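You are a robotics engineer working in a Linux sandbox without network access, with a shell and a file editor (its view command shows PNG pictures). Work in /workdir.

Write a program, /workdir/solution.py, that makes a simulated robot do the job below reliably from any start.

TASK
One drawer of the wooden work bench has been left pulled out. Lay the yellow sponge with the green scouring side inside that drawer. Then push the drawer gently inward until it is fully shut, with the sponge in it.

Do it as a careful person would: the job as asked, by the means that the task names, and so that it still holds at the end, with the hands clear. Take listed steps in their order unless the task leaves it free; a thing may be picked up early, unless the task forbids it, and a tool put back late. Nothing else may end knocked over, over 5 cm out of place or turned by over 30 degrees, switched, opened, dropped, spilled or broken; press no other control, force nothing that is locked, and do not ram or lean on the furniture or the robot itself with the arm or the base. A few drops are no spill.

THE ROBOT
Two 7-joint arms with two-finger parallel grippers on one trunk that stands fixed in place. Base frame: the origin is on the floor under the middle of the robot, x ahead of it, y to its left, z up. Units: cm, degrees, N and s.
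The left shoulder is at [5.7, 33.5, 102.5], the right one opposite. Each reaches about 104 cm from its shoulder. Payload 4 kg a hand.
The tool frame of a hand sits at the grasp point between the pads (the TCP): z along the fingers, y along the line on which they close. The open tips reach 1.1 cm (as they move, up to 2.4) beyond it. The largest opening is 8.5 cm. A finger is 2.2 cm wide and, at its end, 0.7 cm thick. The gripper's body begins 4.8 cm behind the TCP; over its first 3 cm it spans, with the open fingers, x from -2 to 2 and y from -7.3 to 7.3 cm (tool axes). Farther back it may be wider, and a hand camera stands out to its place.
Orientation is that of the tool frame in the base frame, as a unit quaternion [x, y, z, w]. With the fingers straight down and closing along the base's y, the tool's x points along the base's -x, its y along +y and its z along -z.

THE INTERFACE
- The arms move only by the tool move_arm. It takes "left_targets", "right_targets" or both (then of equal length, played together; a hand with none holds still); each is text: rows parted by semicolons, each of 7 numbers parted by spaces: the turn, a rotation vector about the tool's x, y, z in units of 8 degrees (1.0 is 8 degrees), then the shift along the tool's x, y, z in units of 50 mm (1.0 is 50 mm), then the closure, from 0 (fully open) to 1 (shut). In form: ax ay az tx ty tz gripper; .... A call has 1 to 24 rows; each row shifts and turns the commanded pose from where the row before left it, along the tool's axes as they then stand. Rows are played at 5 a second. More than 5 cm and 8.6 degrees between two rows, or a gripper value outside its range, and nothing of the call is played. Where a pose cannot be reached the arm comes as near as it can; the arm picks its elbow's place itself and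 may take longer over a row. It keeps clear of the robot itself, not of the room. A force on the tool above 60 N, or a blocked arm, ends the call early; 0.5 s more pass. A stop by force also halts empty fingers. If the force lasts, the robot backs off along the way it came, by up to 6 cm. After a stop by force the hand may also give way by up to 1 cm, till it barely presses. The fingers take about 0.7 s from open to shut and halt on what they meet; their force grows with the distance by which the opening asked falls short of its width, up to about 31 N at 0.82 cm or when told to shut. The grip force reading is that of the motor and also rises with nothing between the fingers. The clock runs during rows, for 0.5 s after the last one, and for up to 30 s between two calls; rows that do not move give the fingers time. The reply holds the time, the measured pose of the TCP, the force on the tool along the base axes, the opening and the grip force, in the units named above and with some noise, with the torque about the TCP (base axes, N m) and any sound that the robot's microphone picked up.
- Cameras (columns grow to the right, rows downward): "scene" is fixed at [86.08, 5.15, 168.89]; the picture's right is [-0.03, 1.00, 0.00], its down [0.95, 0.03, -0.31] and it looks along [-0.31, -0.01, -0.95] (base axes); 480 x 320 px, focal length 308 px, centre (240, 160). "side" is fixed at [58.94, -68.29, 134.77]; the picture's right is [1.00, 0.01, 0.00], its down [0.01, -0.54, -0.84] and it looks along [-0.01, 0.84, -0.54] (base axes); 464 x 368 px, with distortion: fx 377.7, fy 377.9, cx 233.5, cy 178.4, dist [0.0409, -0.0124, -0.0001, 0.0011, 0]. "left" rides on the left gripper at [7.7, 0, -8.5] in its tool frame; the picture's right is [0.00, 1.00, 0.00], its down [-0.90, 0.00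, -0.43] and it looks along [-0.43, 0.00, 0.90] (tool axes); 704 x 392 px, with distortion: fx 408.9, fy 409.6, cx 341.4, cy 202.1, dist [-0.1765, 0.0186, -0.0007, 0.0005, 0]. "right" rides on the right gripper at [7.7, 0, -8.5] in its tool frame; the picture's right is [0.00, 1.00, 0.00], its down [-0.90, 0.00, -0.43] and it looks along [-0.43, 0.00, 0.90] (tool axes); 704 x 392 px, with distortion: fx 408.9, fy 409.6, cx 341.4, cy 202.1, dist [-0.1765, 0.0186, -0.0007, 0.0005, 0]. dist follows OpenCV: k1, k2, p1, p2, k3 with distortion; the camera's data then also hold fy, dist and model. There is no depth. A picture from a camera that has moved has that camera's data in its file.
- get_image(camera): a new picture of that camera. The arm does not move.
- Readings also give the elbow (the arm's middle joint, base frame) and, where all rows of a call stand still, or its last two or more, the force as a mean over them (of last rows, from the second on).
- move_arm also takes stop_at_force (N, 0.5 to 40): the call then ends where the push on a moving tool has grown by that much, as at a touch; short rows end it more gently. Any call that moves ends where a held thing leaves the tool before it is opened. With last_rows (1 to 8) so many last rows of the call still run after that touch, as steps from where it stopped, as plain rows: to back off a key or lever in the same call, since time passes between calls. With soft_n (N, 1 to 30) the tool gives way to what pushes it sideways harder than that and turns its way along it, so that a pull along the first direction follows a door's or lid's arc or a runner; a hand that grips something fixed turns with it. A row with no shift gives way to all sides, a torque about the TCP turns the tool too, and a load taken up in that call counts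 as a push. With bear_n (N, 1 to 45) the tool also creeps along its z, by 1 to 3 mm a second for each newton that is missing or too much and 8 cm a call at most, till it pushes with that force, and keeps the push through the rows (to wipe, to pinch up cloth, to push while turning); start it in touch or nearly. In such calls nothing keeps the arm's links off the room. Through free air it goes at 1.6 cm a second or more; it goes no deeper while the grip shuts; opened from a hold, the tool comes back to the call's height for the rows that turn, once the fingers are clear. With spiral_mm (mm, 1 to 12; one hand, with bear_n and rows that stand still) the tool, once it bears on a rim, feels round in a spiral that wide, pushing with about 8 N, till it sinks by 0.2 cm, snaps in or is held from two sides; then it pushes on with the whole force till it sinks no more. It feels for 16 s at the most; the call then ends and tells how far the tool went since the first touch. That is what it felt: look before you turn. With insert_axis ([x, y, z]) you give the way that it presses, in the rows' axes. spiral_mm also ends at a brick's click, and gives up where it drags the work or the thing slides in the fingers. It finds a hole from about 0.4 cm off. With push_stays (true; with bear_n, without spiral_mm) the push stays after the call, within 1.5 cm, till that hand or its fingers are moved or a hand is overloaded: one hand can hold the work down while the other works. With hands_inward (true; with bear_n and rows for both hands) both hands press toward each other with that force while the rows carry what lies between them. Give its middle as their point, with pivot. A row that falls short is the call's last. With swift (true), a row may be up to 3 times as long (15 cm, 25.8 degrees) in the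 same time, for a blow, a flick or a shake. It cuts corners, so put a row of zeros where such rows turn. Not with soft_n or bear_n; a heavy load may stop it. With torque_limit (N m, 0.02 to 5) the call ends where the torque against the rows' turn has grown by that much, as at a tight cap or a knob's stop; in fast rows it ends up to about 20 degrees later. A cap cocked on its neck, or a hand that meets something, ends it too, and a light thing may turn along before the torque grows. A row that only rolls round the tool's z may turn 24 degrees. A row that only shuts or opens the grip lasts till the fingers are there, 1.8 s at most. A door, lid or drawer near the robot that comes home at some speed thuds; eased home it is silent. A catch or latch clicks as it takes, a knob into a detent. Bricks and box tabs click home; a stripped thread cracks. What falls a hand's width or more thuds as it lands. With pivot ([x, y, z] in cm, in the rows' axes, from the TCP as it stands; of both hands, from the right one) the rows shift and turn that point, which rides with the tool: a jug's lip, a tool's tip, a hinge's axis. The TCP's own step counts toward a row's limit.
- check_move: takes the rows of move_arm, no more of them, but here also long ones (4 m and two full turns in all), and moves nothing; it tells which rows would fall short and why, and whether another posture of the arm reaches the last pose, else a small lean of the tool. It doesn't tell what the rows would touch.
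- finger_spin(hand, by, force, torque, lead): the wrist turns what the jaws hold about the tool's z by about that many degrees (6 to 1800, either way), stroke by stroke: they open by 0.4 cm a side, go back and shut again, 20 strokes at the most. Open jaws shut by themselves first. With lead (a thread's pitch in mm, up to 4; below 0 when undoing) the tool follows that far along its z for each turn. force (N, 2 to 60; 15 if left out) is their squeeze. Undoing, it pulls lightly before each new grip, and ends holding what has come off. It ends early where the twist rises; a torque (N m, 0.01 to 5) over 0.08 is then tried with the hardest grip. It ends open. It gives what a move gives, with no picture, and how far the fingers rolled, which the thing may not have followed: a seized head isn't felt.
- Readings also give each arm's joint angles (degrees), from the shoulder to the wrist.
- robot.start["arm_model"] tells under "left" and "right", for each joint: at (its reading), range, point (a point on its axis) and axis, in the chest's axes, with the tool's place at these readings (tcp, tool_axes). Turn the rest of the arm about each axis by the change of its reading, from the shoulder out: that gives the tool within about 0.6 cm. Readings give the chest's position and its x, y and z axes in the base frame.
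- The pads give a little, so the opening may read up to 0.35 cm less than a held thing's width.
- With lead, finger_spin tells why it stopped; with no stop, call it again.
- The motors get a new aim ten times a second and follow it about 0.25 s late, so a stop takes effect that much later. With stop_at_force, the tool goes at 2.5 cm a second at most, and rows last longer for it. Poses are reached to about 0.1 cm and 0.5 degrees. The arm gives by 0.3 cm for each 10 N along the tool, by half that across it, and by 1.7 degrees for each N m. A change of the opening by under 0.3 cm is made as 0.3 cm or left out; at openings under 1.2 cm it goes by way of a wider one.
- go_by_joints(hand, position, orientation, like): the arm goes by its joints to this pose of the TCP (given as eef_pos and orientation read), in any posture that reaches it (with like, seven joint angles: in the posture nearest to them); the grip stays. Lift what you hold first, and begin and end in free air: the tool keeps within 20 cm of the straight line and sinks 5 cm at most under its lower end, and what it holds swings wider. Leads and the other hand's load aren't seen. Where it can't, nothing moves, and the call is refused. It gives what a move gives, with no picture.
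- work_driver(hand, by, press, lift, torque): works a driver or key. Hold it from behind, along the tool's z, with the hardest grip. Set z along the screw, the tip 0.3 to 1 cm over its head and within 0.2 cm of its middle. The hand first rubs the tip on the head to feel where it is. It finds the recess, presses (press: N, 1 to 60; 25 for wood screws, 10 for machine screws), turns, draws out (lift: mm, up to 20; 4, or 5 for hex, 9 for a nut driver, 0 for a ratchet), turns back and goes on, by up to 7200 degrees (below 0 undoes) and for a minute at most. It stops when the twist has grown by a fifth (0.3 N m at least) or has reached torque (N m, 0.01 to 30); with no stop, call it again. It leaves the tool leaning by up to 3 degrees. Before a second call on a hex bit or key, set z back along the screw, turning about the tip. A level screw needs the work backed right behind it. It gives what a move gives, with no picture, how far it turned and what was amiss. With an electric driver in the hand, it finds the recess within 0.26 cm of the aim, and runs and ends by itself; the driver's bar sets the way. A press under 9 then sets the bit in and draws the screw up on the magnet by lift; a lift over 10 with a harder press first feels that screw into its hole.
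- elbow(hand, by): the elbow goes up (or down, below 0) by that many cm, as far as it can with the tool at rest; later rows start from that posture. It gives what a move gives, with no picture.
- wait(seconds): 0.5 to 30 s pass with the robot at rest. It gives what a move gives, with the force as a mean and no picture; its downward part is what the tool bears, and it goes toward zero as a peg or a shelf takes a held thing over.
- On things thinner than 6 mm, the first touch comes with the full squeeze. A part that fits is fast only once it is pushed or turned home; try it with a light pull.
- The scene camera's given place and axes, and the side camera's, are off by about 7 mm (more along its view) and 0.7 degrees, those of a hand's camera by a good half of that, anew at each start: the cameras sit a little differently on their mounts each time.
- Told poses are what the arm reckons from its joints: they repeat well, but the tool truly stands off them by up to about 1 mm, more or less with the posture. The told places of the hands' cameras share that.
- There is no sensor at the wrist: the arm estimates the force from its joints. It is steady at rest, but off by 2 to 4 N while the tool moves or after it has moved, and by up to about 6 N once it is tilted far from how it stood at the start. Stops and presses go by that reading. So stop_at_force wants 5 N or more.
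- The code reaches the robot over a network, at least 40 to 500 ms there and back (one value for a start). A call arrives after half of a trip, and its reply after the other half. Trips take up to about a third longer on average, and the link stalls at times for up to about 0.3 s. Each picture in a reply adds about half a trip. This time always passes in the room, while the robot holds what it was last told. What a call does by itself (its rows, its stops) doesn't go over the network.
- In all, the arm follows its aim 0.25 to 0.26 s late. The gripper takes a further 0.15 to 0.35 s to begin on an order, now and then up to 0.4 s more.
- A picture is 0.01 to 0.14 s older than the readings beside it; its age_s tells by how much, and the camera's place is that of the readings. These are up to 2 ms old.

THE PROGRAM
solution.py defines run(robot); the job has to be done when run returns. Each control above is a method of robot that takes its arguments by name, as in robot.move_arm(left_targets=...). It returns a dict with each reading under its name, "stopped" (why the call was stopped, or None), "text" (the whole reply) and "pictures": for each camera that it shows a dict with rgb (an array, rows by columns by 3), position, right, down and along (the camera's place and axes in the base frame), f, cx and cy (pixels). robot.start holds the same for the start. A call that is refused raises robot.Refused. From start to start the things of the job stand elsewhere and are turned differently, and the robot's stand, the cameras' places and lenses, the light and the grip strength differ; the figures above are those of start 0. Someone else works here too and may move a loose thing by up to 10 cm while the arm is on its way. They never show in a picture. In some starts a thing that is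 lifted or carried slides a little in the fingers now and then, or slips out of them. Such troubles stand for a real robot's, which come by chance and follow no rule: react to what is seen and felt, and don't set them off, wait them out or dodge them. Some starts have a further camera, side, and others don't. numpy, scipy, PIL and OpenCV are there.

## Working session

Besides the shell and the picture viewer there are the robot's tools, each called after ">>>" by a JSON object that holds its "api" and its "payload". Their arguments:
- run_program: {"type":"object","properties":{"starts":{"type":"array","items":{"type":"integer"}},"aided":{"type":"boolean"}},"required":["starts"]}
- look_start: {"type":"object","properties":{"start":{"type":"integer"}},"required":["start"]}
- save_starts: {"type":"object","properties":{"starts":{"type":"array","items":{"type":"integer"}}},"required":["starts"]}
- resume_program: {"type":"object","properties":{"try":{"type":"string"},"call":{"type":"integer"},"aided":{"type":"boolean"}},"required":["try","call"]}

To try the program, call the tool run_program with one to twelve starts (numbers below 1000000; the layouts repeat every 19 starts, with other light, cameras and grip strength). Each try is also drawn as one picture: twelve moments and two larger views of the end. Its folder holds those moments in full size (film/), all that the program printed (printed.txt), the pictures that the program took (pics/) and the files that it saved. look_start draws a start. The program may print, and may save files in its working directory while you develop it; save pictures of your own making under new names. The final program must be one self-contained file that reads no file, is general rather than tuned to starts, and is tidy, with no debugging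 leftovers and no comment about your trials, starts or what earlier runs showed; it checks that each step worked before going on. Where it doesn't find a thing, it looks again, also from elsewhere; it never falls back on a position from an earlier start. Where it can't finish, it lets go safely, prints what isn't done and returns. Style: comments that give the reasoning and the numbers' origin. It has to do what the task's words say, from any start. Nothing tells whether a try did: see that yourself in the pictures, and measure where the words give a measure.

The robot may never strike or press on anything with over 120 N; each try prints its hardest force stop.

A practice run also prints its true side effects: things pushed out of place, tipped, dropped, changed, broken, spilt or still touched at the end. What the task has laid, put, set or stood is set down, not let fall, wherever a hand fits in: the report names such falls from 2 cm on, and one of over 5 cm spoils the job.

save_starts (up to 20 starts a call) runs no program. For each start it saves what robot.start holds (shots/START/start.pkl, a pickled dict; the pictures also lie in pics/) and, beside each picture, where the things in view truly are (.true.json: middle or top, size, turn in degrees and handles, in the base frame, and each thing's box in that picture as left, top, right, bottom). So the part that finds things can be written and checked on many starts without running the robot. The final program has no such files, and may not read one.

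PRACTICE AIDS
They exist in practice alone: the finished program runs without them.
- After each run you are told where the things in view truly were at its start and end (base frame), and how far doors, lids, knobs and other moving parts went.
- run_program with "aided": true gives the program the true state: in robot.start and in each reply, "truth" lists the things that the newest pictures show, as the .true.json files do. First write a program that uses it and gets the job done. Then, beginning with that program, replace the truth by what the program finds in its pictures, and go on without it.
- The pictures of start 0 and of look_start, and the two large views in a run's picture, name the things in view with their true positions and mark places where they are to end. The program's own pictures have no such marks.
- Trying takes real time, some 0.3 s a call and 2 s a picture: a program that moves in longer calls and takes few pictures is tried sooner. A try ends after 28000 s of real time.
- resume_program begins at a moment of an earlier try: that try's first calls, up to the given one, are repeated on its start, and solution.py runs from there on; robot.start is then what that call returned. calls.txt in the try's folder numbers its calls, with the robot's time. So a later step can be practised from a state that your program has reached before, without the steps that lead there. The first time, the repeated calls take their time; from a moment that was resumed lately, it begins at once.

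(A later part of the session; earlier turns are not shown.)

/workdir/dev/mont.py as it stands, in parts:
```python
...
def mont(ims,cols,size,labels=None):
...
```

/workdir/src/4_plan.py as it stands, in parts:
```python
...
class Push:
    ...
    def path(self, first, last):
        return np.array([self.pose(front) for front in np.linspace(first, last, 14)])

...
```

>>> {"api": "run_program", "payload": {"starts": [1,4,5,12,14,15], "aided": true}}

```text
start 1: the program ran to its end; ended at 123 s after 61 calls; force stops 0; side effects: none; picture: runs/009_start1/film.png
truly, at the start (base frame, cm): sponge middle [80.0, 19.0, 79.6]; inside of the left bench drawer top [53.0, 21.0, 65.7], turned 0.0 degrees; left bench drawer middle [54.4, 21.0, 67.2], slid to 25.0 (shut 0.0, open 32.0)
truly, at the end (base frame, cm): sponge middle [74.2, 21.7, 67.3]; left bench drawer middle [79.4, 21.0, 67.2], slid to -0.0 (shut 0.0, open 32.0)
truly, parts that move: left bench drawer slides from 0 (shut) to 320 (open) mm: 250 at the start, -0 to 250 on the way, -0 at the end
13, 14, 15, 16, 17, 18, 19, 20, 21, 22, 23, 24 (row 6: joint 6, 7 at its end (1 is at the shoulder); short by 1.2
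  [75s #42] check: right hand would fall short: row 8, 9, 10, 11, 12, 13, 14, 15, 16, 17, 18, 19, 20, 21, 22, 23, 24 (row 8: joint 6, 7 at its end (1 is at the shoulder); short by 3.5 cm an
  [75s #43] check: right hand would fall short: row 6, 7, 8, 9, 10, 11, 12, 13, 14, 15, 16, 17, 18, 19, 20, 21, 22, 23, 24 (row 6: joint 6, 7 at its end (1 is at the shoulder); short by 1.2
  [82s #45] r [28.2, 19.31, 82.27] q [92, 48, 28, 85, -6, 46, 111] F [-0.6, 0.1, 0.6] w 8.53 0.1 
  [83s #46] r [28.11, 21.88, 81.41] q [92, 51, 28, 80, -5, 48, 109] F [-0.4, 0.6, 0.8] w 8.53 0.1 
  [85s #47] r [28.07, 21.87, 81.39] q [92, 51, 28, 80, -5, 48, 109] F [-0.5, 0.6, 0.9] w 0.0 31.4 
  [91s #48] r [28.22, 21.87, 69.97] q [91, 62, 26, 81, -9, 36, 108] F [-0.4, 1.2, 1.8] w 0.0 31.3 
  [92s #49] r [28.24, 21.89, 69.55] q [91, 62, 26, 81, -9, 36, 108] F [-0.5, 1.9, 1.4] w 0.0 31.2 
  [96s #50] r [35.27, 21.96, 69.34] q [85, 64, 26, 77, -6, 35, 110] F [-11.4, 1.1, 1.8] w 0.0 29.2 
  [96s #50] bear [-17.9, 2.5, 40.0] -> -18.93
  [100s #51] r [43.09, 22.0, 69.18] q [82, 68, 30, 73, -4, 33, 112] F [-12.6, 4.7, 1.0] w 0.0 28.8 
  [100s #51] bear [-10.9, 2.5, 40.0] -> -11.07
  [104s #52] r [50.83, 21.95, 69.09] q [75, 72, 30, 65, -2, 34, 113] F [-12.1, 6.7, -2.1] w 0.0 29.3 
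  [104s #52] bear [-3.1, 2.5, 40.0] -> -3.31
  [106s #53] r [53.54, 21.88, 69.14] q [72, 73, 31, 61, -4, 35, 117] F [-11.5, 6.4, -2.1] w 0.0 28.5 
  [106s #53] bear [-0.5, 2.5, 40.0] -> -0.57
  [110s #54] r [55.99, 21.82, 69.14] q [70, 74, 30, 56, -3, 38, 118] F [-2.5, 1.0, 0.3] w 0.0 31.3 stopped in row 20 (right hand): the force on the tool changed by as much as was asked; the
  [110s #54] bear [6.0, 0.8, 20.5] -> 1.88
  [114s #55] r [56.4, 22.09, 68.43] q [68, 76, 29, 54, -3, 39, 119] F [-1.7, 0.1, 1.7] w 0.0 31.5 stopped in row 14 (right hand): the force on the tool changed by as much as was asked; the
  [114s #55] bear [6.0, 0.8, 23.5] -> 1.88
  [117s #56] r [48.36, 22.22, 68.47] q [77, 72, 30, 66, -1, 34, 112] F [-1.5, 1.0, 1.3] w 0.0 31.5 
  [118s #57] r [48.37, 22.07, 80.36] q [78, 60, 31, 67, -1, 44, 117] F [-0.3, 2.2, 0.5] w 0.0 31.5 
  [120s #58] r [48.43, 22.15, 80.42] q [78, 60, 31, 67, -1, 44, 117] F [-0.1, 1.6, 0.9] w 8.53 0.1 
  [123s #60] r [37.68, 19.93, 103.06] q [71, 42, 22, 50, -8, 84, 131] F [-0.2, 0.8, 0.9] w 8.53 0.0 
  [123s #61] handle 1.7000000000000086
The drawer is shut.

start 4: the program ran to its end; ended at 129 s after 60 calls; force stops 0; side effects: none; picture: runs/009_start4/film.png
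truly, at the start (base frame, cm): sponge middle [87.2, 24.0, 79.6]; inside of the left bench drawer top [58.0, 16.0, 65.7], turned 0.0 degrees; left bench drawer middle [59.4, 16.0, 67.2], slid to 25.0 (shut 0.0, open 32.0)
truly, at the end (base frame, cm): sponge middle [80.9, 17.8, 67.3]; left bench drawer middle [84.4, 16.0, 67.2], slid to -0.0 (shut 0.0, open 32.0)
truly, parts that move: left bench drawer slides from 0 (shut) to 320 (open) mm: 250 at the start, -0 to 250 on the way, -0 at the end
7.03, 68.82] q [46, 58, 27, 98, -7, 23, 103] F [0.3, 1.6, 0.9] w 8.47 0.1 
  [82s #40] l [55.42, 17.1, 85.79] q [49, 40, 31, 95, 0, 44, 104] F [0.2, 0.2, -0.1] w 8.47 0.1 
  [85s #42] l [42.39, 17.06, 102.98] q [34, 13, 13, 95, -3, 72, 160] F [0.2, 0.3, -1.9] w 8.47 0.2 
  [85s #43] sponges left [(0.92, [55.7, 18.4, 67.3], 52, 'green up'), (0.92, [55.7, 18.4, 67.3], 52, 'green up')] 0.5s [55.9, 17.8, 67.3]
  [85s #43] sponges left [(0.92, [55.7, 18.4, 67.3], 52, 'green up'), (0.92, [55.7, 18.4, 67.3], 52, 'green up')] 0.5s [55.9, 17.8, 67.3]
The sponge lies in the drawer.
  [89s #45] l [32.99, 17.38, 81.96] q [42, 22, 11, 134, -2, 19, 150] F [-0.3, 0.0, -0.4] w 8.47 0.1 
  [91s #46] l [32.96, 17.38, 81.94] q [42, 22, 11, 134, -2, 19, 150] F [-0.2, -0.5, 0.2] w 0.0 29.3 
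  [97s #47] l [33.0, 17.22, 70.52] q [36, 44, 4, 137, -2, -6, 149] F [-0.4, 0.8, -0.3] w 0.0 29.4 
  [98s #48] l [32.99, 17.24, 70.05] q [36, 45, 4, 137, -2, -7, 148] F [0.5, 0.5, -0.9] w 0.0 29.3 
  [101s #49] l [40.29, 17.35, 69.76] q [36, 47, 9, 131, 1, -8, 149] F [-8.4, -1.6, -0.7] w 0.0 30.9 
  [101s #49] bear [-18.1, 2.5, 40.0] -> -18.72
  [105s #50] l [48.22, 17.34, 69.46] q [38, 51, 14, 128, -3, -18, 151] F [-8.7, -0.1, 0.0] w 0.0 30.9 
  [105s #50] bear [-10.7, 2.5, 40.0] -> -10.64
  [109s #51] l [56.15, 17.38, 69.17] q [37, 55, 18, 119, 0, -19, 150] F [-9.9, -0.4, -0.2] w 0.0 31.1 
  [109s #51] bear [-2.6, 2.5, 40.0] -> -2.72
  [111s #52] l [58.28, 17.38, 69.15] q [35, 56, 18, 115, 2, -17, 150] F [-8.7, 0.1, -0.7] w 0.0 30.6 
  [111s #52] bear [-0.5, 2.5, 40.0] -> -0.59
  [116s #53] l [61.04, 17.37, 69.0] q [33, 56, 17, 110, 4, -13, 149] F [-1.5, 0.6, -1.3] w 0.0 29.6 stopped in row 23 (left hand): the force on the tool changed by as much as was asked; the 
  [116s #53] bear [6.0, 0.8, 17.7] -> 2.08
  [119s #54] l [61.43, 17.52, 68.36] q [32, 57, 16, 108, 6, -10, 148] F [-0.4, 0.8, -0.6] w 0.0 29.7 stopped in row 13 (left hand): the force on the tool changed by as much as was asked; the 
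  [119s #54] bear [6.0, 0.8, 20.7] -> 2.1
  [122s #55] l [53.4, 17.46, 68.45] q [40, 56, 19, 123, 3, -22, 146] F [0.5, 0.7, -0.4] w 0.0 28.9 
  [124s #56] l [53.41, 17.47, 80.43] q [41, 37, 22, 123, 5, -4, 148] F [-0.3, 1.8, -1.2] w 0.0 29.2 
  [126s #57] l [53.39, 17.51, 80.4] q [41, 37, 22, 123, 6, -4, 148] F [-0.8, 1.1, -1.0] w 8.51 0.0 
  [129s #59] l [48.5, 17.31, 103.09] q [26, 21, 8, 84, -3, 76, 162] F [-0.3, 1.0, -1.1] w 8.51 0.1 
  [129s #60] handle 1.7000000000000086
The drawer is shut.

start 5: the program ran to its end; ended at 146 s after 63 calls; force stops 0; side effects: none; picture: runs/009_start5/film.png
truly, at the start (base frame, cm): sponge middle [84.8, 11.7, 79.6]; inside of the left bench drawer top [58.0, 21.0, 65.7], turned 0.0 degrees; left bench drawer middle [59.4, 21.0, 67.2], slid to 25.0 (shut 0.0, open 32.0)
truly, at the end (base frame, cm): sponge middle [80.3, 22.8, 67.3]; left bench drawer middle [84.4, 21.0, 67.2], slid to 0.0 (shut 0.0, open 32.0)
truly, parts that move: left bench drawer slides from 0 (shut) to 320 (open) mm: 250 at the start, -0 to 250 on the way, 0 at the end
 103.04] q [3, 11, -17, 98, 3, 72, 160] F [-0.9, -0.9, 0.0] w 8.52 0.0 
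  [87s #43] sponges left [(0.9, [54.2, 22.8, 67.3], 55, 'green up'), (0.9, [54.2, 22.8, 67.3], 55, 'green up')] 0.5s [55.3, 22.8, 67.3]
  [87s #43] sponges left [(0.9, [54.2, 22.8, 67.3], 55, 'green up'), (0.9, [54.2, 22.8, 67.3], 55, 'green up')] 0.5s [55.3, 22.8, 67.3]
The sponge lies in the drawer.
  [94s #45] l [30.08, 42.6, 106.05] q [-100, 32, -115, 108, 29, 87, 159] F [-1.5, -0.9, -1.0] w 8.52 0.1 
  [101s #47] r [31.72, 19.65, 81.9] q [56, 56, -42, 85, 70, 69, 57] F [0.4, -1.3, -0.5] w 8.52 0.0 
  [102s #48] r [31.86, 22.16, 80.87] q [59, 59, -40, 79, 71, 70, 58] F [0.0, -1.3, -0.4] w 8.52 0.0 
  [104s #49] r [31.83, 22.16, 80.91] q [59, 59, -40, 80, 71, 70, 58] F [-0.3, -1.2, 0.3] w 0.0 26.4 
  [110s #50] r [31.7, 22.26, 69.56] q [61, 69, -35, 79, 79, 63, 49] F [-0.9, 0.4, 1.4] w 0.0 26.8 
  [110s #51] r [31.71, 22.28, 69.15] q [62, 70, -35, 79, 79, 63, 49] F [0.4, -1.3, 0.9] w 0.0 26.3 
  [114s #52] r [38.98, 22.31, 68.83] q [55, 71, -35, 74, 80, 60, 58] F [-10.0, -0.3, 0.6] w 0.0 23.0 
  [114s #52] bear [-18.5, 2.5, 40.0] -> -19.43
  [118s #53] r [46.47, 22.26, 68.87] q [50, 73, -34, 67, 78, 58, 68] F [-9.8, 3.3, -0.1] w 0.0 23.0 
  [118s #53] bear [-11.4, 2.5, 40.0] -> -11.92
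  [122s #54] r [54.19, 21.9, 69.11] q [46, 76, -35, 58, 77, 57, 78] F [-9.4, 1.0, -7.9] w 0.0 22.5 
  [122s #54] bear [-3.9, 2.5, 40.0] -> -4.05
  [124s #55] r [57.73, 21.89, 69.12] q [45, 79, -35, 51, 76, 58, 86] F [-10.0, 0.5, -6.2] w 0.0 22.9 
  [124s #55] bear [-0.5, 2.5, 40.0] -> -0.5
  [130s #56] r [61.0, 21.88, 69.1] q [44, 81, -36, 43, 73, 58, 93] F [-1.7, -0.1, -1.1] w 0.0 26.6 stopped in row 24 (right hand): the force on the tool changed by as much as was asked; the
  [130s #56] bear [6.0, 0.8, 19.0] -> 2.76
  [135s #57] r [61.75, 22.38, 67.71] q [44, 84, -36, 38, 72, 59, 98] F [-1.4, -1.8, -0.4] w 0.0 26.5 stopped in row 18 (right hand): the force on the tool changed by as much as was asked; the
  [135s #57] bear [6.0, 0.8, 22.0] -> 2.72
  [138s #58] r [53.7, 22.43, 67.72] q [47, 78, -32, 55, 74, 56, 82] F [-0.1, 0.5, -0.9] w 0.0 26.3 
  [140s #59] r [53.78, 22.42, 79.69] q [45, 67, -37, 56, 69, 65, 89] F [0.1, -0.3, 0.0] w 0.0 26.8 
  [142s #60] r [53.73, 22.44, 79.71] q [46, 67, -37, 56, 69, 64, 89] F [-0.3, -0.9, 0.0] w 8.52 0.1 
  [145s #62] r [34.73, 22.11, 103.05] q [52, 48, -49, 52, 50, 91, 92] F [-1.2, 0.2, -0.6] w 8.52 0.0 
  [145s #63] handle 2.8000000000000096
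The drawer is shut.

start 12: the program ran to its end; ended at 150 s after 91 calls; force stops 0; side effects: none; picture: runs/009_start12/film.png
truly, at the start (base frame, cm): sponge middle [68.1, -14.4, 79.6]; inside of the left bench drawer top [58.0, 16.0, 65.7], turned 0.0 degrees; left bench drawer middle [59.4, 16.0, 67.2], slid to 25.0 (shut 0.0, open 32.0)
truly, at the end (base frame, cm): sponge middle [79.3, 10.0, 67.3]; left bench drawer middle [84.4, 16.0, 67.2], slid to -0.0 (shut 0.0, open 32.0)
truly, parts that move: left bench drawer slides from 0 (shut) to 320 (open) mm: 250 at the start, -0 to 250 on the way, -0 at the end; kitchen scale tare button slides from 0 (shut) to 2 (open) mm: -0 at the start, -0 to -0 on the way, -0 at the end; right bench drawer slides from 0 (shut) to 320 (open) mm: 0 at the start, 0 to 0 on the way, 0 at the end
0.11, 68.4] q [28, 75, -38, 56, 43, 61, 76] F [1.7, 1.3, 0.9] w 8.47 0.1 
  [94s #71] r [54.32, 10.1, 86.04] q [28, 61, -42, 50, 36, 78, 80] F [0.8, 0.4, -1.3] w 8.47 0.1 
  [98s #73] r [41.37, 10.0, 103.04] q [28, 45, -56, 59, 36, 92, 108] F [1.4, 1.2, 0.1] w 8.47 0.1 
  [98s #74] sponges right [(0.93, [54.4, 9.8, 67.3], 139, 'green up'), (0.93, [54.4, 9.8, 67.3], 139, 'green up')] 1.6s [54.3, 10.0, 67.3]
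  [98s #74] sponges right [(0.93, [54.4, 9.8, 67.3], 139, 'green up'), (0.93, [54.4, 9.8, 67.3], 139, 'green up')] 1.5s [54.3, 10.0, 67.3]
The sponge lies in the drawer.
  [105s #76] r [32.96, 15.98, 81.15] q [57, 51, -34, 94, 70, 60, 54] F [-1.5, 1.0, -0.9] w 8.47 0.1 
  [107s #77] r [32.95, 15.96, 81.21] q [57, 51, -34, 94, 70, 60, 54] F [-0.7, 1.2, -0.7] w 0.0 29.4 
  [113s #78] r [33.05, 15.85, 69.68] q [60, 63, -28, 94, 81, 54, 42] F [-0.2, 0.9, 0.4] w 0.0 28.8 
  [114s #79] r [33.12, 15.89, 69.26] q [60, 63, -28, 94, 81, 53, 42] F [-1.5, 1.0, 0.3] w 0.0 28.5 
  [118s #80] r [40.18, 16.05, 68.8] q [53, 65, -26, 88, 81, 50, 51] F [-13.6, 0.8, -0.9] w 0.0 29.9 
  [118s #80] bear [-17.8, 2.5, 40.0] -> -19.06
  [122s #81] r [47.81, 16.05, 68.8] q [47, 67, -27, 81, 80, 48, 62] F [-14.8, 1.4, -5.5] w 0.0 29.5 
  [122s #81] bear [-11.1, 2.5, 40.0] -> -11.43
  [126s #82] r [55.27, 16.05, 68.8] q [42, 70, -27, 71, 77, 48, 74] F [-14.8, 1.4, -8.2] w 0.0 29.6 
  [126s #82] bear [-3.4, 2.5, 40.0] -> -3.96
  [129s #83] r [58.36, 16.07, 68.83] q [40, 72, -29, 65, 76, 49, 80] F [-13.8, 1.5, -7.0] w 0.0 30.1 
  [129s #83] bear [-0.5, 2.5, 40.0] -> -0.86
  [134s #84] r [61.19, 16.07, 68.8] q [39, 74, -29, 60, 74, 50, 86] F [-3.1, 0.5, -1.0] w 0.0 29.0 stopped in row 23 (right hand): the force on the tool changed by as much as was asked; the
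  [134s #84] bear [6.0, 0.8, 22.8] -> 1.96
  [138s #85] r [61.59, 16.55, 68.09] q [39, 76, -30, 57, 72, 50, 90] F [-2.7, 0.1, -0.5] w 0.0 29.4 stopped in row 16 (right hand): the force on the tool changed by as much as was asked; the
  [138s #85] bear [6.0, 0.8, 25.8] -> 1.96
  [142s #86] r [53.61, 16.49, 68.08] q [44, 71, -26, 71, 75, 48, 74] F [-0.7, -0.1, 0.4] w 0.0 28.3 
  [143s #87] r [53.59, 16.4, 80.01] q [41, 60, -32, 72, 68, 56, 84] F [-0.8, 0.5, -0.9] w 0.0 29.1 
  [146s #88] r [53.63, 16.49, 80.06] q [41, 60, -32, 72, 68, 56, 84] F [-0.3, 0.6, -1.0] w 8.51 0.1 
  [149s #90] r [42.55, 15.98, 102.99] q [39, 47, -49, 51, 41, 91, 106] F [0.1, 1.9, -0.2] w 8.51 0.0 
  [149s #91] handle 1.800000000000009
The drawer is shut.

start 14: the program ran to its end; ended at 26 s after 12 calls; force stops 0; side effects: none; picture: runs/009_start14/film.png
truly, at the start (base frame, cm): sponge middle [82.3, -7.3, 79.6]; inside of the left bench drawer top [53.0, 11.0, 65.7], turned 0.0 degrees; left bench drawer middle [54.4, 11.0, 67.2], slid to 25.0 (shut 0.0, open 32.0)
truly, at the end (base frame, cm): sponge middle [82.3, -7.3, 79.6]; inside of the left bench drawer top [53.0, 11.0, 65.7], turned 0.0 degrees; left bench drawer middle [54.4, 11.0, 67.2], slid to 25.0 (shut 0.0, open 32.0)
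truly, parts that move: left bench drawer slides from 0 (shut) to 320 (open) mm: 250 at the start, 250 to 250 on the way, 250 at the end
  [0s #0] bench 4 [ 36.8  11.4  -0.3 -22.9] 0.48
  [0s #0] bench 4 [ 36.8  11.4  -0.3 -22.9] 0.48
  [0s #0] bench 4 [ 36.8   9.7  -0.3 -22.9] 0.49
  [0s #0] bench 4 [ 38.5   9.8  -0.3 -21.2] 0.42
  [0s #0] sponges scene [(0.91, [80.8, -6.4, 79.6], 151, 'green up'), (0.9, [80.8, -6.4, 79.6], 151, 'green up')] 0.3s [82.3, -7.3, 79.6]
  [0s #0] sponges right [(0.62, [78.8, -7.3, 82.5], 157, 'on its end'), (0.61, [81.1, -8.3, 79.6], 151, 'yellow up')] 0.2s [82.3, -7.3, 79.6]
  [0s #0] sponges left [] 0.0s [82.3, -7.3, 79.6]
  [0s #0] sponges side [(0.93, [82.2, -8.0, 79.6], 150, 'green up'), (0.75, [113.8, 56.6, 82.5], 42, 'on its end')] 0.9s [82.3, -7.3, 79.6]
  [7s #2] l [29.66, 42.4, 106.01] q [-103, 30, -115, 109, 27, 85, 162] F [1.1, -0.5, -0.5] w 8.53 0.0 
  [10s #4] r [36.69, 9.76, 103.0] q [34, 36, -40, 66, 22, 85, 110] F [-0.5, -1.9, -0.8] w 8.53 0.1 
  [10s #5] bench 5 [ 36.6   9.9  -0.4 -22.9] 0.5
  [10s #5] bench 1 [ 36.5  10.1   0.1 -22.6] 0.57
The drawer stands 24.6 cm out.
  [10s #7] sponges scene [(0.9, [80.8, -6.4, 79.6], 151, 'green up'), (0.9, [80.8, -6.4, 79.6], 151, 'green up')] 0.4s [82.3, -7.3, 79.6]
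  [10s #7] sponges side [(0.93, [82.2, -8.0, 79.6], 149, 'green up'), (0.76, [114.3, 58.4, 82.5], 26, 'on its end')] 0.9s [82.3, -7.3, 79.6]
  [16s #9] r [65.81, -8.19, 102.85] q [10, 42, -35, 57, 32, 74, 139] F [0.2, -1.5, 0.1] w 8.53 0.2 
  [16s #10] sponges right [(0.9, [82.5, -8.2, 79.6], 150, 'green up'), (0.69, [113.1, 54.1, 82.5], 47, 'on its end')] 1.1s [82.3, -7.3, 79.6]
  [16s #10] sponges right [(0.9, [82.5, -8.2, 79.6], 150, 'green up'), (0.69, [113.1, 54.1, 82.5], 47, 'on its end')] 1.1s [82.3, -7.3, 79.6]
Not done: lay the sponge in it, shut the drawer (no hand can get at the sponge).
  [26s #12] r [29.86, -42.51, 106.18] q [-101, 32, -116, 109, 28, 87, 159] F [0.2, -2.1, -2.0] w 8.53 0.0

start 15: the program ran to its end; ended at 30 s after 12 calls; force stops 0; side effects: none; picture: runs/009_start15/film.png
truly, at the start (base frame, cm): sponge middle [88.4, -28.2, 79.6]; inside of the left bench drawer top [63.0, 16.0, 65.7], turned 0.0 degrees; left bench drawer middle [64.4, 16.0, 67.2], slid to 25.0 (shut 0.0, open 32.0)
truly, at the end (base frame, cm): sponge middle [88.4, -28.2, 79.6]; inside of the left bench drawer top [63.0, 16.0, 65.7], turned 0.0 degrees; left bench drawer middle [64.4, 16.0, 67.2], slid to 25.0 (shut 0.0, open 32.0)
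truly, parts that move: left bench drawer slides from 0 (shut) to 320 (open) mm: 250 at the start, 250 to 250 on the way, 250 at the end; kitchen scale tare button slides from 0 (shut) to 2 (open) mm: -0 at the start, -0 to -0 on the way, -0 at the end
  [0s #0] bench 4 [ 45.6  15.2   0.7 -23.8] 0.46
  [0s #0] bench 4 [ 45.6  15.2   0.7 -23.8] 0.46
  [0s #0] bench 4 [ 45.6  15.2   0.7 -23.8] 0.46
  [0s #0] bench 4 [ 45.6  15.2   0.7 -23.8] 0.46
  [0s #0] sponges scene [(0.9, [88.4, -28.8, 79.6], 13, 'green up'), (0.9, [88.4, -28.8, 79.6], 13, 'green up')] 1.1s [88.4, -28.2, 79.6]
  [0s #0] sponges right [] 0.0s [88.4, -28.2, 79.6]
  [0s #0] sponges left [(0.49, [85.2, -28.8, 79.6], 100, 'yellow up')] 0.1s [88.4, -28.2, 79.6]
  [0s #0] sponges side [(0.92, [87.6, -28.6, 79.6], 13, 'green up'), (0.92, [87.5, -28.5, 79.6], 13, 'green up')] 1.0s [88.4, -28.2, 79.6]
  [7s #2] l [29.68, 42.51, 106.08] q [-99, 34, -117, 109, 30, 88, 156] F [-0.1, 1.4, -1.2] w 8.51 0.1 
  [11s #4] r [40.11, 15.14, 103.0] q [41, 42, -39, 56, 33, 87, 107] F [0.7, -0.1, -0.6] w 8.51 0.0 
  [11s #5] bench 5 [ 46.6  15.4   0.7 -22.8] 0.42
  [11s #5] bench 1 [ 46.9  16.2  -0.3 -23.1] 0.5
The drawer stands 25.1 cm out.
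  [11s #7] sponges scene [(0.91, [88.3, -28.8, 79.6], 14, 'green up'), (0.91, [88.4, -28.8, 79.6], 12, 'green up')] 1.2s [88.4, -28.2, 79.6]
  [11s #7] sponges side [(0.91, [87.5, -28.5, 79.6], 13, 'green up'), (0.91, [87.5, -28.5, 79.6], 13, 'green up')] 0.8s [88.4, -28.2, 79.6]
  [21s #9] r [71.74, -24.86, 102.9] q [-5, 44, -35, 53, 33, 76, 143] F [1.4, 0.1, -0.8] w 8.51 0.0 
  [21s #10] sponges right [(0.94, [88.9, -28.7, 79.6], 13, 'green up'), (0.94, [88.9, -28.7, 79.6], 14, 'green up')] 0.6s [88.4, -28.2, 79.6]
  [21s #10] sponges right [(0.94, [88.9, -28.7, 79.6], 13, 'green up'), (0.94, [88.9, -28.7, 79.6], 14, 'green up')] 0.6s [88.4, -28.2, 79.6]
Not done: lay the sponge in it, shut the drawer (no hand can get at the sponge).
  [30s #12] r [29.77, -42.38, 106.08] q [-105, 28, -115, 109, 26, 84, 164] F [-0.8, -0.1, 0.1] w 8.51 0.1
```

```bash
cd /workdir && ls runs/009_start14 runs/009_start14/pics runs/009_start15 runs/009_start15/pics && python3 - <<'EOF'
import cv2,glob,numpy as np,sys
sys.path.insert(0,'dev')
from mont import mont
ims=[]
for s in (14,15):
    d=f'runs/009_start{s}'
    last=sorted(glob.glob(d+'/pics/*_right.png'))[-1]
    ims+=[cv2.imread(last),cv2.imread(glob.glob(d+'/map_*.png')[0])]
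cv2.imwrite('dev/a.png',mont(ims,2,(704,400)))
EOF
sed -n '1,/lies in the drawer/p' runs/009_start12/printed.txt | uniq | cut -c1-170
```

```text
runs/009_start14:
calls.txt
film
film.png
map_010.png
pics
printed.txt
solution.py

runs/009_start14/pics:
000_left.json
000_left.png
000_right.json
000_right.png
000_scene.json
000_scene.png
000_side.json
000_side.png
006_right.json
006_right.png
007_scene.json
007_scene.png
008_side.json
008_side.png
011_right.json
011_right.png

runs/009_start15:
calls.txt
film
film.png
map_010.png
pics
printed.txt
solution.py

runs/009_start15/pics:
000_left.json
000_left.png
000_right.json
000_right.png
000_scene.json
000_scene.png
000_side.json
000_side.png
006_right.json
006_right.png
007_scene.json
007_scene.png
008_side.json
008_side.png
012_right.json
012_right.png
  [0s #0] bench 4 [ 41.4  16.6   1.  -22.8] 0.54
  [0s #0] bench 4 [ 41.5  16.6   1.  -22.7] 0.54
  [0s #0] sponges scene [(0.92, [68.6, -15.4, 79.6], 138, 'green up'), (0.92, [68.6, -15.4, 79.6], 140, 'green up')] 1.1s [68.1, -14.4, 79.6]
  [0s #0] sponges right [(0.94, [67.4, -15.5, 79.6], 140, 'green up'), (0.94, [67.4, -15.5, 79.6], 140, 'green up')] 0.5s [68.1, -14.4, 79.6]
  [0s #0] sponges left [] 0.0s [68.1, -14.4, 79.6]
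  [0s #0] sponges side [(0.93, [68.6, -14.0, 79.6], 140, 'green up'), (0.93, [68.6, -14.0, 79.6], 140, 'green up')] 0.6s [68.1, -14.4, 79.6]
  [11s #2] l [43.26, 38.34, 102.83] q [20, 11, 34, 99, -7, 72, -22] F [0.4, 0.5, -0.3] w 8.51 0.0 
  [17s #3] l [34.86, 41.0, 104.98] q [9, -1, 24, 107, 0, 74, 118] F [1.6, -1.2, -1.7] w 8.51 0.1 
  [21s #4] l [30.33, 42.41, 106.15] q [59, -20, 59, 111, 18, 80, 175] F [0.0, -1.0, -1.5] w 8.51 0.0 
  [21s #5] check: right hand would fall short: row 20, 21, 22, 23, 24 (row 20: joint 6, 7 at its end (1 is at the shoulder); short by 0.8 cm and 0.0 degrees; another post
  [21s #6] check: right hand would fall short: row 6, 7, 8, 9, 10, 11, 12, 13, 14, 15, 16, 17, 18, 23, 24 (row 6: joint 6, 7 at its end (1 is at the shoulder); short by 2
  [21s #7] check: right hand would fall short: row 20, 21, 22, 23, 24 (row 20: joint 6, 7 at its end (1 is at the shoulder); short by 0.8 cm and 0.0 degrees; another post
  [21s #8] check: right hand would fall short: row 6, 7, 8, 9, 10, 11, 12, 13, 14, 15, 16, 17, 18, 23, 24 (row 6: joint 6, 7 at its end (1 is at the shoulder); short by 2
  [21s #9] check: right hand would fall short: row 20, 21, 22, 23, 24 (row 20: joint 6, 7 at its end (1 is at the shoulder); short by 0.8 cm and 0.0 degrees; another post
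  [21s #10] check: right hand would fall short: row 6, 7, 8, 9, 10, 11, 12, 13, 14, 15, 16, 17, 18, 23, 24 (row 6: joint 6, 7 at its end (1 is at the shoulder); short by 
  [21s #11] check: right hand would fall short: row 20, 21, 22, 23, 24 (row 20: joint 6, 7 at its end (1 is at the shoulder); short by 0.8 cm and 0.0 degrees; another pos
  [21s #12] check: right hand would fall short: row 6, 7, 8, 9, 10, 11, 12, 13, 14, 15, 16, 17, 18, 23, 24 (row 6: joint 6, 7 at its end (1 is at the shoulder); short by 
  [21s #13] check: right hand would fall short: row 21, 22, 23, 24 (row 21: joint 6, 7 at its end (1 is at the shoulder); short by 1.8 cm and 0.0 degrees; another posture
  [21s #14] check: right hand would fall short: row 6, 7, 8, 9, 10, 11, 12, 13, 14, 15, 16, 17, 18, 24 (row 6: joint 6, 7 at its end (1 is at the shoulder); short by 1.9 
  [21s #15] check: right hand would fall short: row 21, 22, 23, 24 (row 21: joint 6, 7 at its end (1 is at the shoulder); short by 1.8 cm and 0.0 degrees; another posture
  [21s #16] check: right hand would fall short: row 6, 7, 8, 9, 10, 11, 12, 13, 14, 15, 16, 17, 18, 24 (row 6: joint 6, 7 at its end (1 is at the shoulder); short by 1.9 
  [21s #17] check: right hand would fall short: row 21, 22, 23, 24 (row 21: joint 6, 7 at its end (1 is at the shoulder); short by 1.8 cm and 0.0 degrees; another posture
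  [21s #18] check: right hand would fall short: row 6, 7, 8, 9, 10, 11, 12, 13, 14, 15, 16, 17, 18, 24 (row 6: joint 6, 7 at its end (1 is at the shoulder); short by 1.9 
  [21s #19] check: right hand would fall short: row 21, 22, 23, 24 (row 21: joint 6, 7 at its end (1 is at the shoulder); short by 1.8 cm and 0.0 degrees; another posture
  [21s #20] check: right hand would fall short: row 6, 7, 8, 9, 10, 11, 12, 13, 14, 15, 16, 17, 18, 24 (row 6: joint 6, 7 at its end (1 is at the shoulder); short by 1.9 
  [21s #21] check: right hand would fall short: row 22, 23, 24 (row 22: joint 6, 7 at its end (1 is at the shoulder); short by 3.4 cm and 0.0 degrees; another posture of 
  [21s #22] check: right hand would fall short: row 6, 7, 8, 9, 10, 11, 12, 13, 14, 15, 16, 17, 18, 24 (row 6: joint 6, 7 at its end (1 is at the shoulder); short by 2.3 
  [21s #23] check: right hand would fall short: row 22, 23, 24 (row 22: joint 6, 7 at its end (1 is at the shoulder); short by 3.4 cm and 0.0 degrees; another posture of 
  [21s #24] check: right hand would fall short: row 6, 7, 8, 9, 10, 11, 12, 13, 14, 15, 16, 17, 18, 24 (row 6: joint 6, 7 at its end (1 is at the shoulder); short by 2.3 
  [21s #25] check: right hand would fall short: row 22, 23, 24 (row 22: joint 6, 7 at its end (1 is at the shoulder); short by 3.4 cm and 0.0 degrees; another posture of 
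  [21s #26] check: right hand would fall short: row 6, 7, 8, 9, 10, 11, 12, 13, 14, 15, 16, 17, 18, 24 (row 6: joint 6, 7 at its end (1 is at the shoulder); short by 2.3 
  [21s #27] check: right hand would fall short: row 22, 23, 24 (row 22: joint 6, 7 at its end (1 is at the shoulder); short by 3.4 cm and 0.0 degrees; another posture of 
  [21s #28] check: right hand would fall short: row 6, 7, 8, 9, 10, 11, 12, 13, 14, 15, 16, 17, 18, 24 (row 6: joint 6, 7 at its end (1 is at the shoulder); short by 2.3 
  [21s #29] check: right hand would fall short: row 23, 24 (row 23: joint 6, 7 at its end (1 is at the shoulder); short by 2.8 cm and 0.0 degrees; another posture of the 
  [21s #30] check: right hand would fall short: row 6, 7, 8, 9, 10, 11, 12, 13, 14, 15, 16, 17, 18, 24 (row 6: joint 6, 7 at its end (1 is at the shoulder); short by 2.0 
  [21s #31] check: right hand would fall short: row 23, 24 (row 23: joint 6, 7 at its end (1 is at the shoulder); short by 2.8 cm and 0.0 degrees; another posture of the 
  [21s #32] check: right hand would fall short: row 6, 7, 8, 9, 10, 11, 12, 13, 14, 15, 16, 17, 18, 24 (row 6: joint 6, 7 at its end (1 is at the shoulder); short by 2.0 
  [21s #33] check: right hand would fall short: row 23, 24 (row 23: joint 6, 7 at its end (1 is at the shoulder); short by 2.8 cm and 0.0 degrees; another posture of the 
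  [21s #34] check: right hand would fall short: row 6, 7, 8, 9, 10, 11, 12, 13, 14, 15, 16, 17, 18, 24 (row 6: joint 6, 7 at its end (1 is at the shoulder); short by 2.0 
  [21s #35] check: right hand would fall short: row 23, 24 (row 23: joint 6, 7 at its end (1 is at the shoulder); short by 2.8 cm and 0.0 degrees; another posture of the 
  [21s #36] check: right hand would fall short: row 6, 7, 8, 9, 10, 11, 12, 13, 14, 15, 16, 17, 18, 24 (row 6: joint 6, 7 at its end (1 is at the shoulder); short by 2.0 
  [21s #37] check: right hand would fall short: row 23, 24 (row 23: joint 6, 7 at its end (1 is at the shoulder); short by 3.4 cm and 0.0 degrees; another posture of the 
  [21s #38] check: right hand would fall short: row 6, 7, 8, 9, 10, 11, 12, 13, 14, 15, 16, 17, 18, 24 (row 6: joint 6, 7 at its end (1 is at the shoulder); short by 1.6 
  [21s #39] check: right hand would fall short: row 23, 24 (row 23: joint 6, 7 at its end (1 is at the shoulder); short by 3.4 cm and 0.0 degrees; another posture of the 
  [21s #40] check: right hand would fall short: row 6, 7, 8, 9, 10, 11, 12, 13, 14, 15, 16, 17, 18, 24 (row 6: joint 6, 7 at its end (1 is at the shoulder); short by 1.6 
  [21s #41] check: right hand would fall short: row 23, 24 (row 23: joint 6, 7 at its end (1 is at the shoulder); short by 3.4 cm and 0.0 degrees; another posture of the 
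  [21s #42] check: right hand would fall short: row 6, 7, 8, 9, 10, 11, 12, 13, 14, 15, 16, 17, 18, 24 (row 6: joint 6, 7 at its end (1 is at the shoulder); short by 1.6 
  [21s #43] check: right hand would fall short: row 23, 24 (row 23: joint 6, 7 at its end (1 is at the shoulder); short by 3.4 cm and 0.0 degrees; another posture of the 
  [21s #44] check: right hand would fall short: row 6, 7, 8, 9, 10, 11, 12, 13, 14, 15, 16, 17, 18, 24 (row 6: joint 6, 7 at its end (1 is at the shoulder); short by 1.6 
  [43s #46] r [41.32, -28.73, 103.5] q [0, 6, -8, 103, 2, 68, -46] F [-0.4, -0.5, -0.4] w 8.51 0.1 
  [48s #47] r [37.61, 2.59, 103.21] q [26, 26, -40, 82, 23, 76, 36] F [0.4, 0.4, -1.0] w 8.51 0.0 
  [52s #48] r [35.81, 18.26, 103.03] q [44, 46, -49, 54, 41, 92, 94] F [0.2, 0.9, -0.3] w 8.51 0.0 
  [52s #49] bench 5 [ 41.3  16.3   0.8 -22.9] 0.53
  [52s #49] bench 1 [ 41.3  16.    0.6 -22.9] 0.49
The drawer stands 24.9 cm out.
  [52s #51] sponges scene [(0.93, [68.7, -15.4, 79.6], 139, 'green up'), (0.93, [68.6, -15.4, 79.6], 138, 'green up')] 1.1s [68.1, -14.4, 79.6]
  [52s #51] sponges side [(0.37, [98.4, -9.9, 82.5], 68, 'on its end')] 0.1s [68.1, -14.4, 79.6]
  [60s #53] r [61.27, -13.96, 103.06] q [0, 48, -54, 50, 37, 95, 130] F [0.2, 1.2, -0.7] w 8.51 0.1 
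  [60s #54] sponges right [(0.94, [68.1, -14.7, 79.6], 139, 'green up'), (0.94, [68.1, -14.7, 79.6], 139, 'green up')] 1.0s [68.1, -14.4, 79.6]
  [66s #56] r [68.04, -14.77, 87.73] q [2, 61, -43, 49, 37, 81, 106] F [-0.1, 0.3, 0.3] w 8.51 0.2 
  [66s #56] grasp right [ 68.1 -14.7  80.6] [-41.   0. 180.] [ 66.  71. 107.]
  [66s #57] sponges right [(0.96, [67.9, -14.6, 79.6], 139, 'green up'), (0.96, [67.9, -14.5, 79.6], 139, 'green up')] 1.4s [68.1, -14.4, 79.6]
  [72s #59] r [67.88, -14.61, 80.39] q [1, 65, -42, 55, 40, 72, 103] F [0.3, 0.9, -0.9] w 8.51 0.0 
  [75s #61] r [67.97, -14.57, 80.69] q [1, 65, -42, 55, 40, 72, 103] F [0.7, 0.7, 1.8] w 4.81 6.9 
  [76s #62] r [67.86, -14.59, 83.35] q [2, 63, -43, 53, 39, 75, 103] F [0.3, 1.6, 0.2] w 4.77 6.0 
  [76s #63] holds True [67.9, -14.7, 82.0]
  [82s #64] r [54.25, 10.13, 83.6] q [27, 63, -42, 52, 38, 76, 79] F [1.1, 0.3, 0.4] w 4.77 6.0 
  [82s #65] holds True [54.3, 10.1, 82.3]
  [85s #66] r [54.26, 10.21, 71.34] q [27, 72, -39, 56, 42, 64, 76] F [1.5, 1.1, -0.4] w 4.77 6.0 
  [85s #67] holds True [54.3, 10.1, 70.0]
  [88s #68] r [54.38, 10.18, 68.49] q [28, 75, -38, 56, 43, 62, 76] F [1.2, 0.7, 2.5] w 4.81 7.0 stopped in row 8 (right hand): the force on the tool changed by as much a
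  [88s #69] holds True [54.3, 10.1, 67.3]
  [91s #70] r [54.35, 10.11, 68.4] q [28, 75, -38, 56, 43, 61, 76] F [1.7, 1.3, 0.9] w 8.47 0.1 
  [94s #71] r [54.32, 10.1, 86.04] q [28, 61, -42, 50, 36, 78, 80] F [0.8, 0.4, -1.3] w 8.47 0.1 
  [98s #73] r [41.37, 10.0, 103.04] q [28, 45, -56, 59, 36, 92, 108] F [1.4, 1.2, 0.1] w 8.47 0.1 
  [98s #74] sponges right [(0.93, [54.4, 9.8, 67.3], 139, 'green up'), (0.93, [54.4, 9.8, 67.3], 139, 'green up')] 1.6s [54.3, 10.0, 67.3]
  [98s #74] sponges right [(0.93, [54.4, 9.8, 67.3], 139, 'green up'), (0.93, [54.4, 9.8, 67.3], 139, 'green up')] 1.5s [54.3, 10.0, 67.3]
The sponge lies in the drawer.
```

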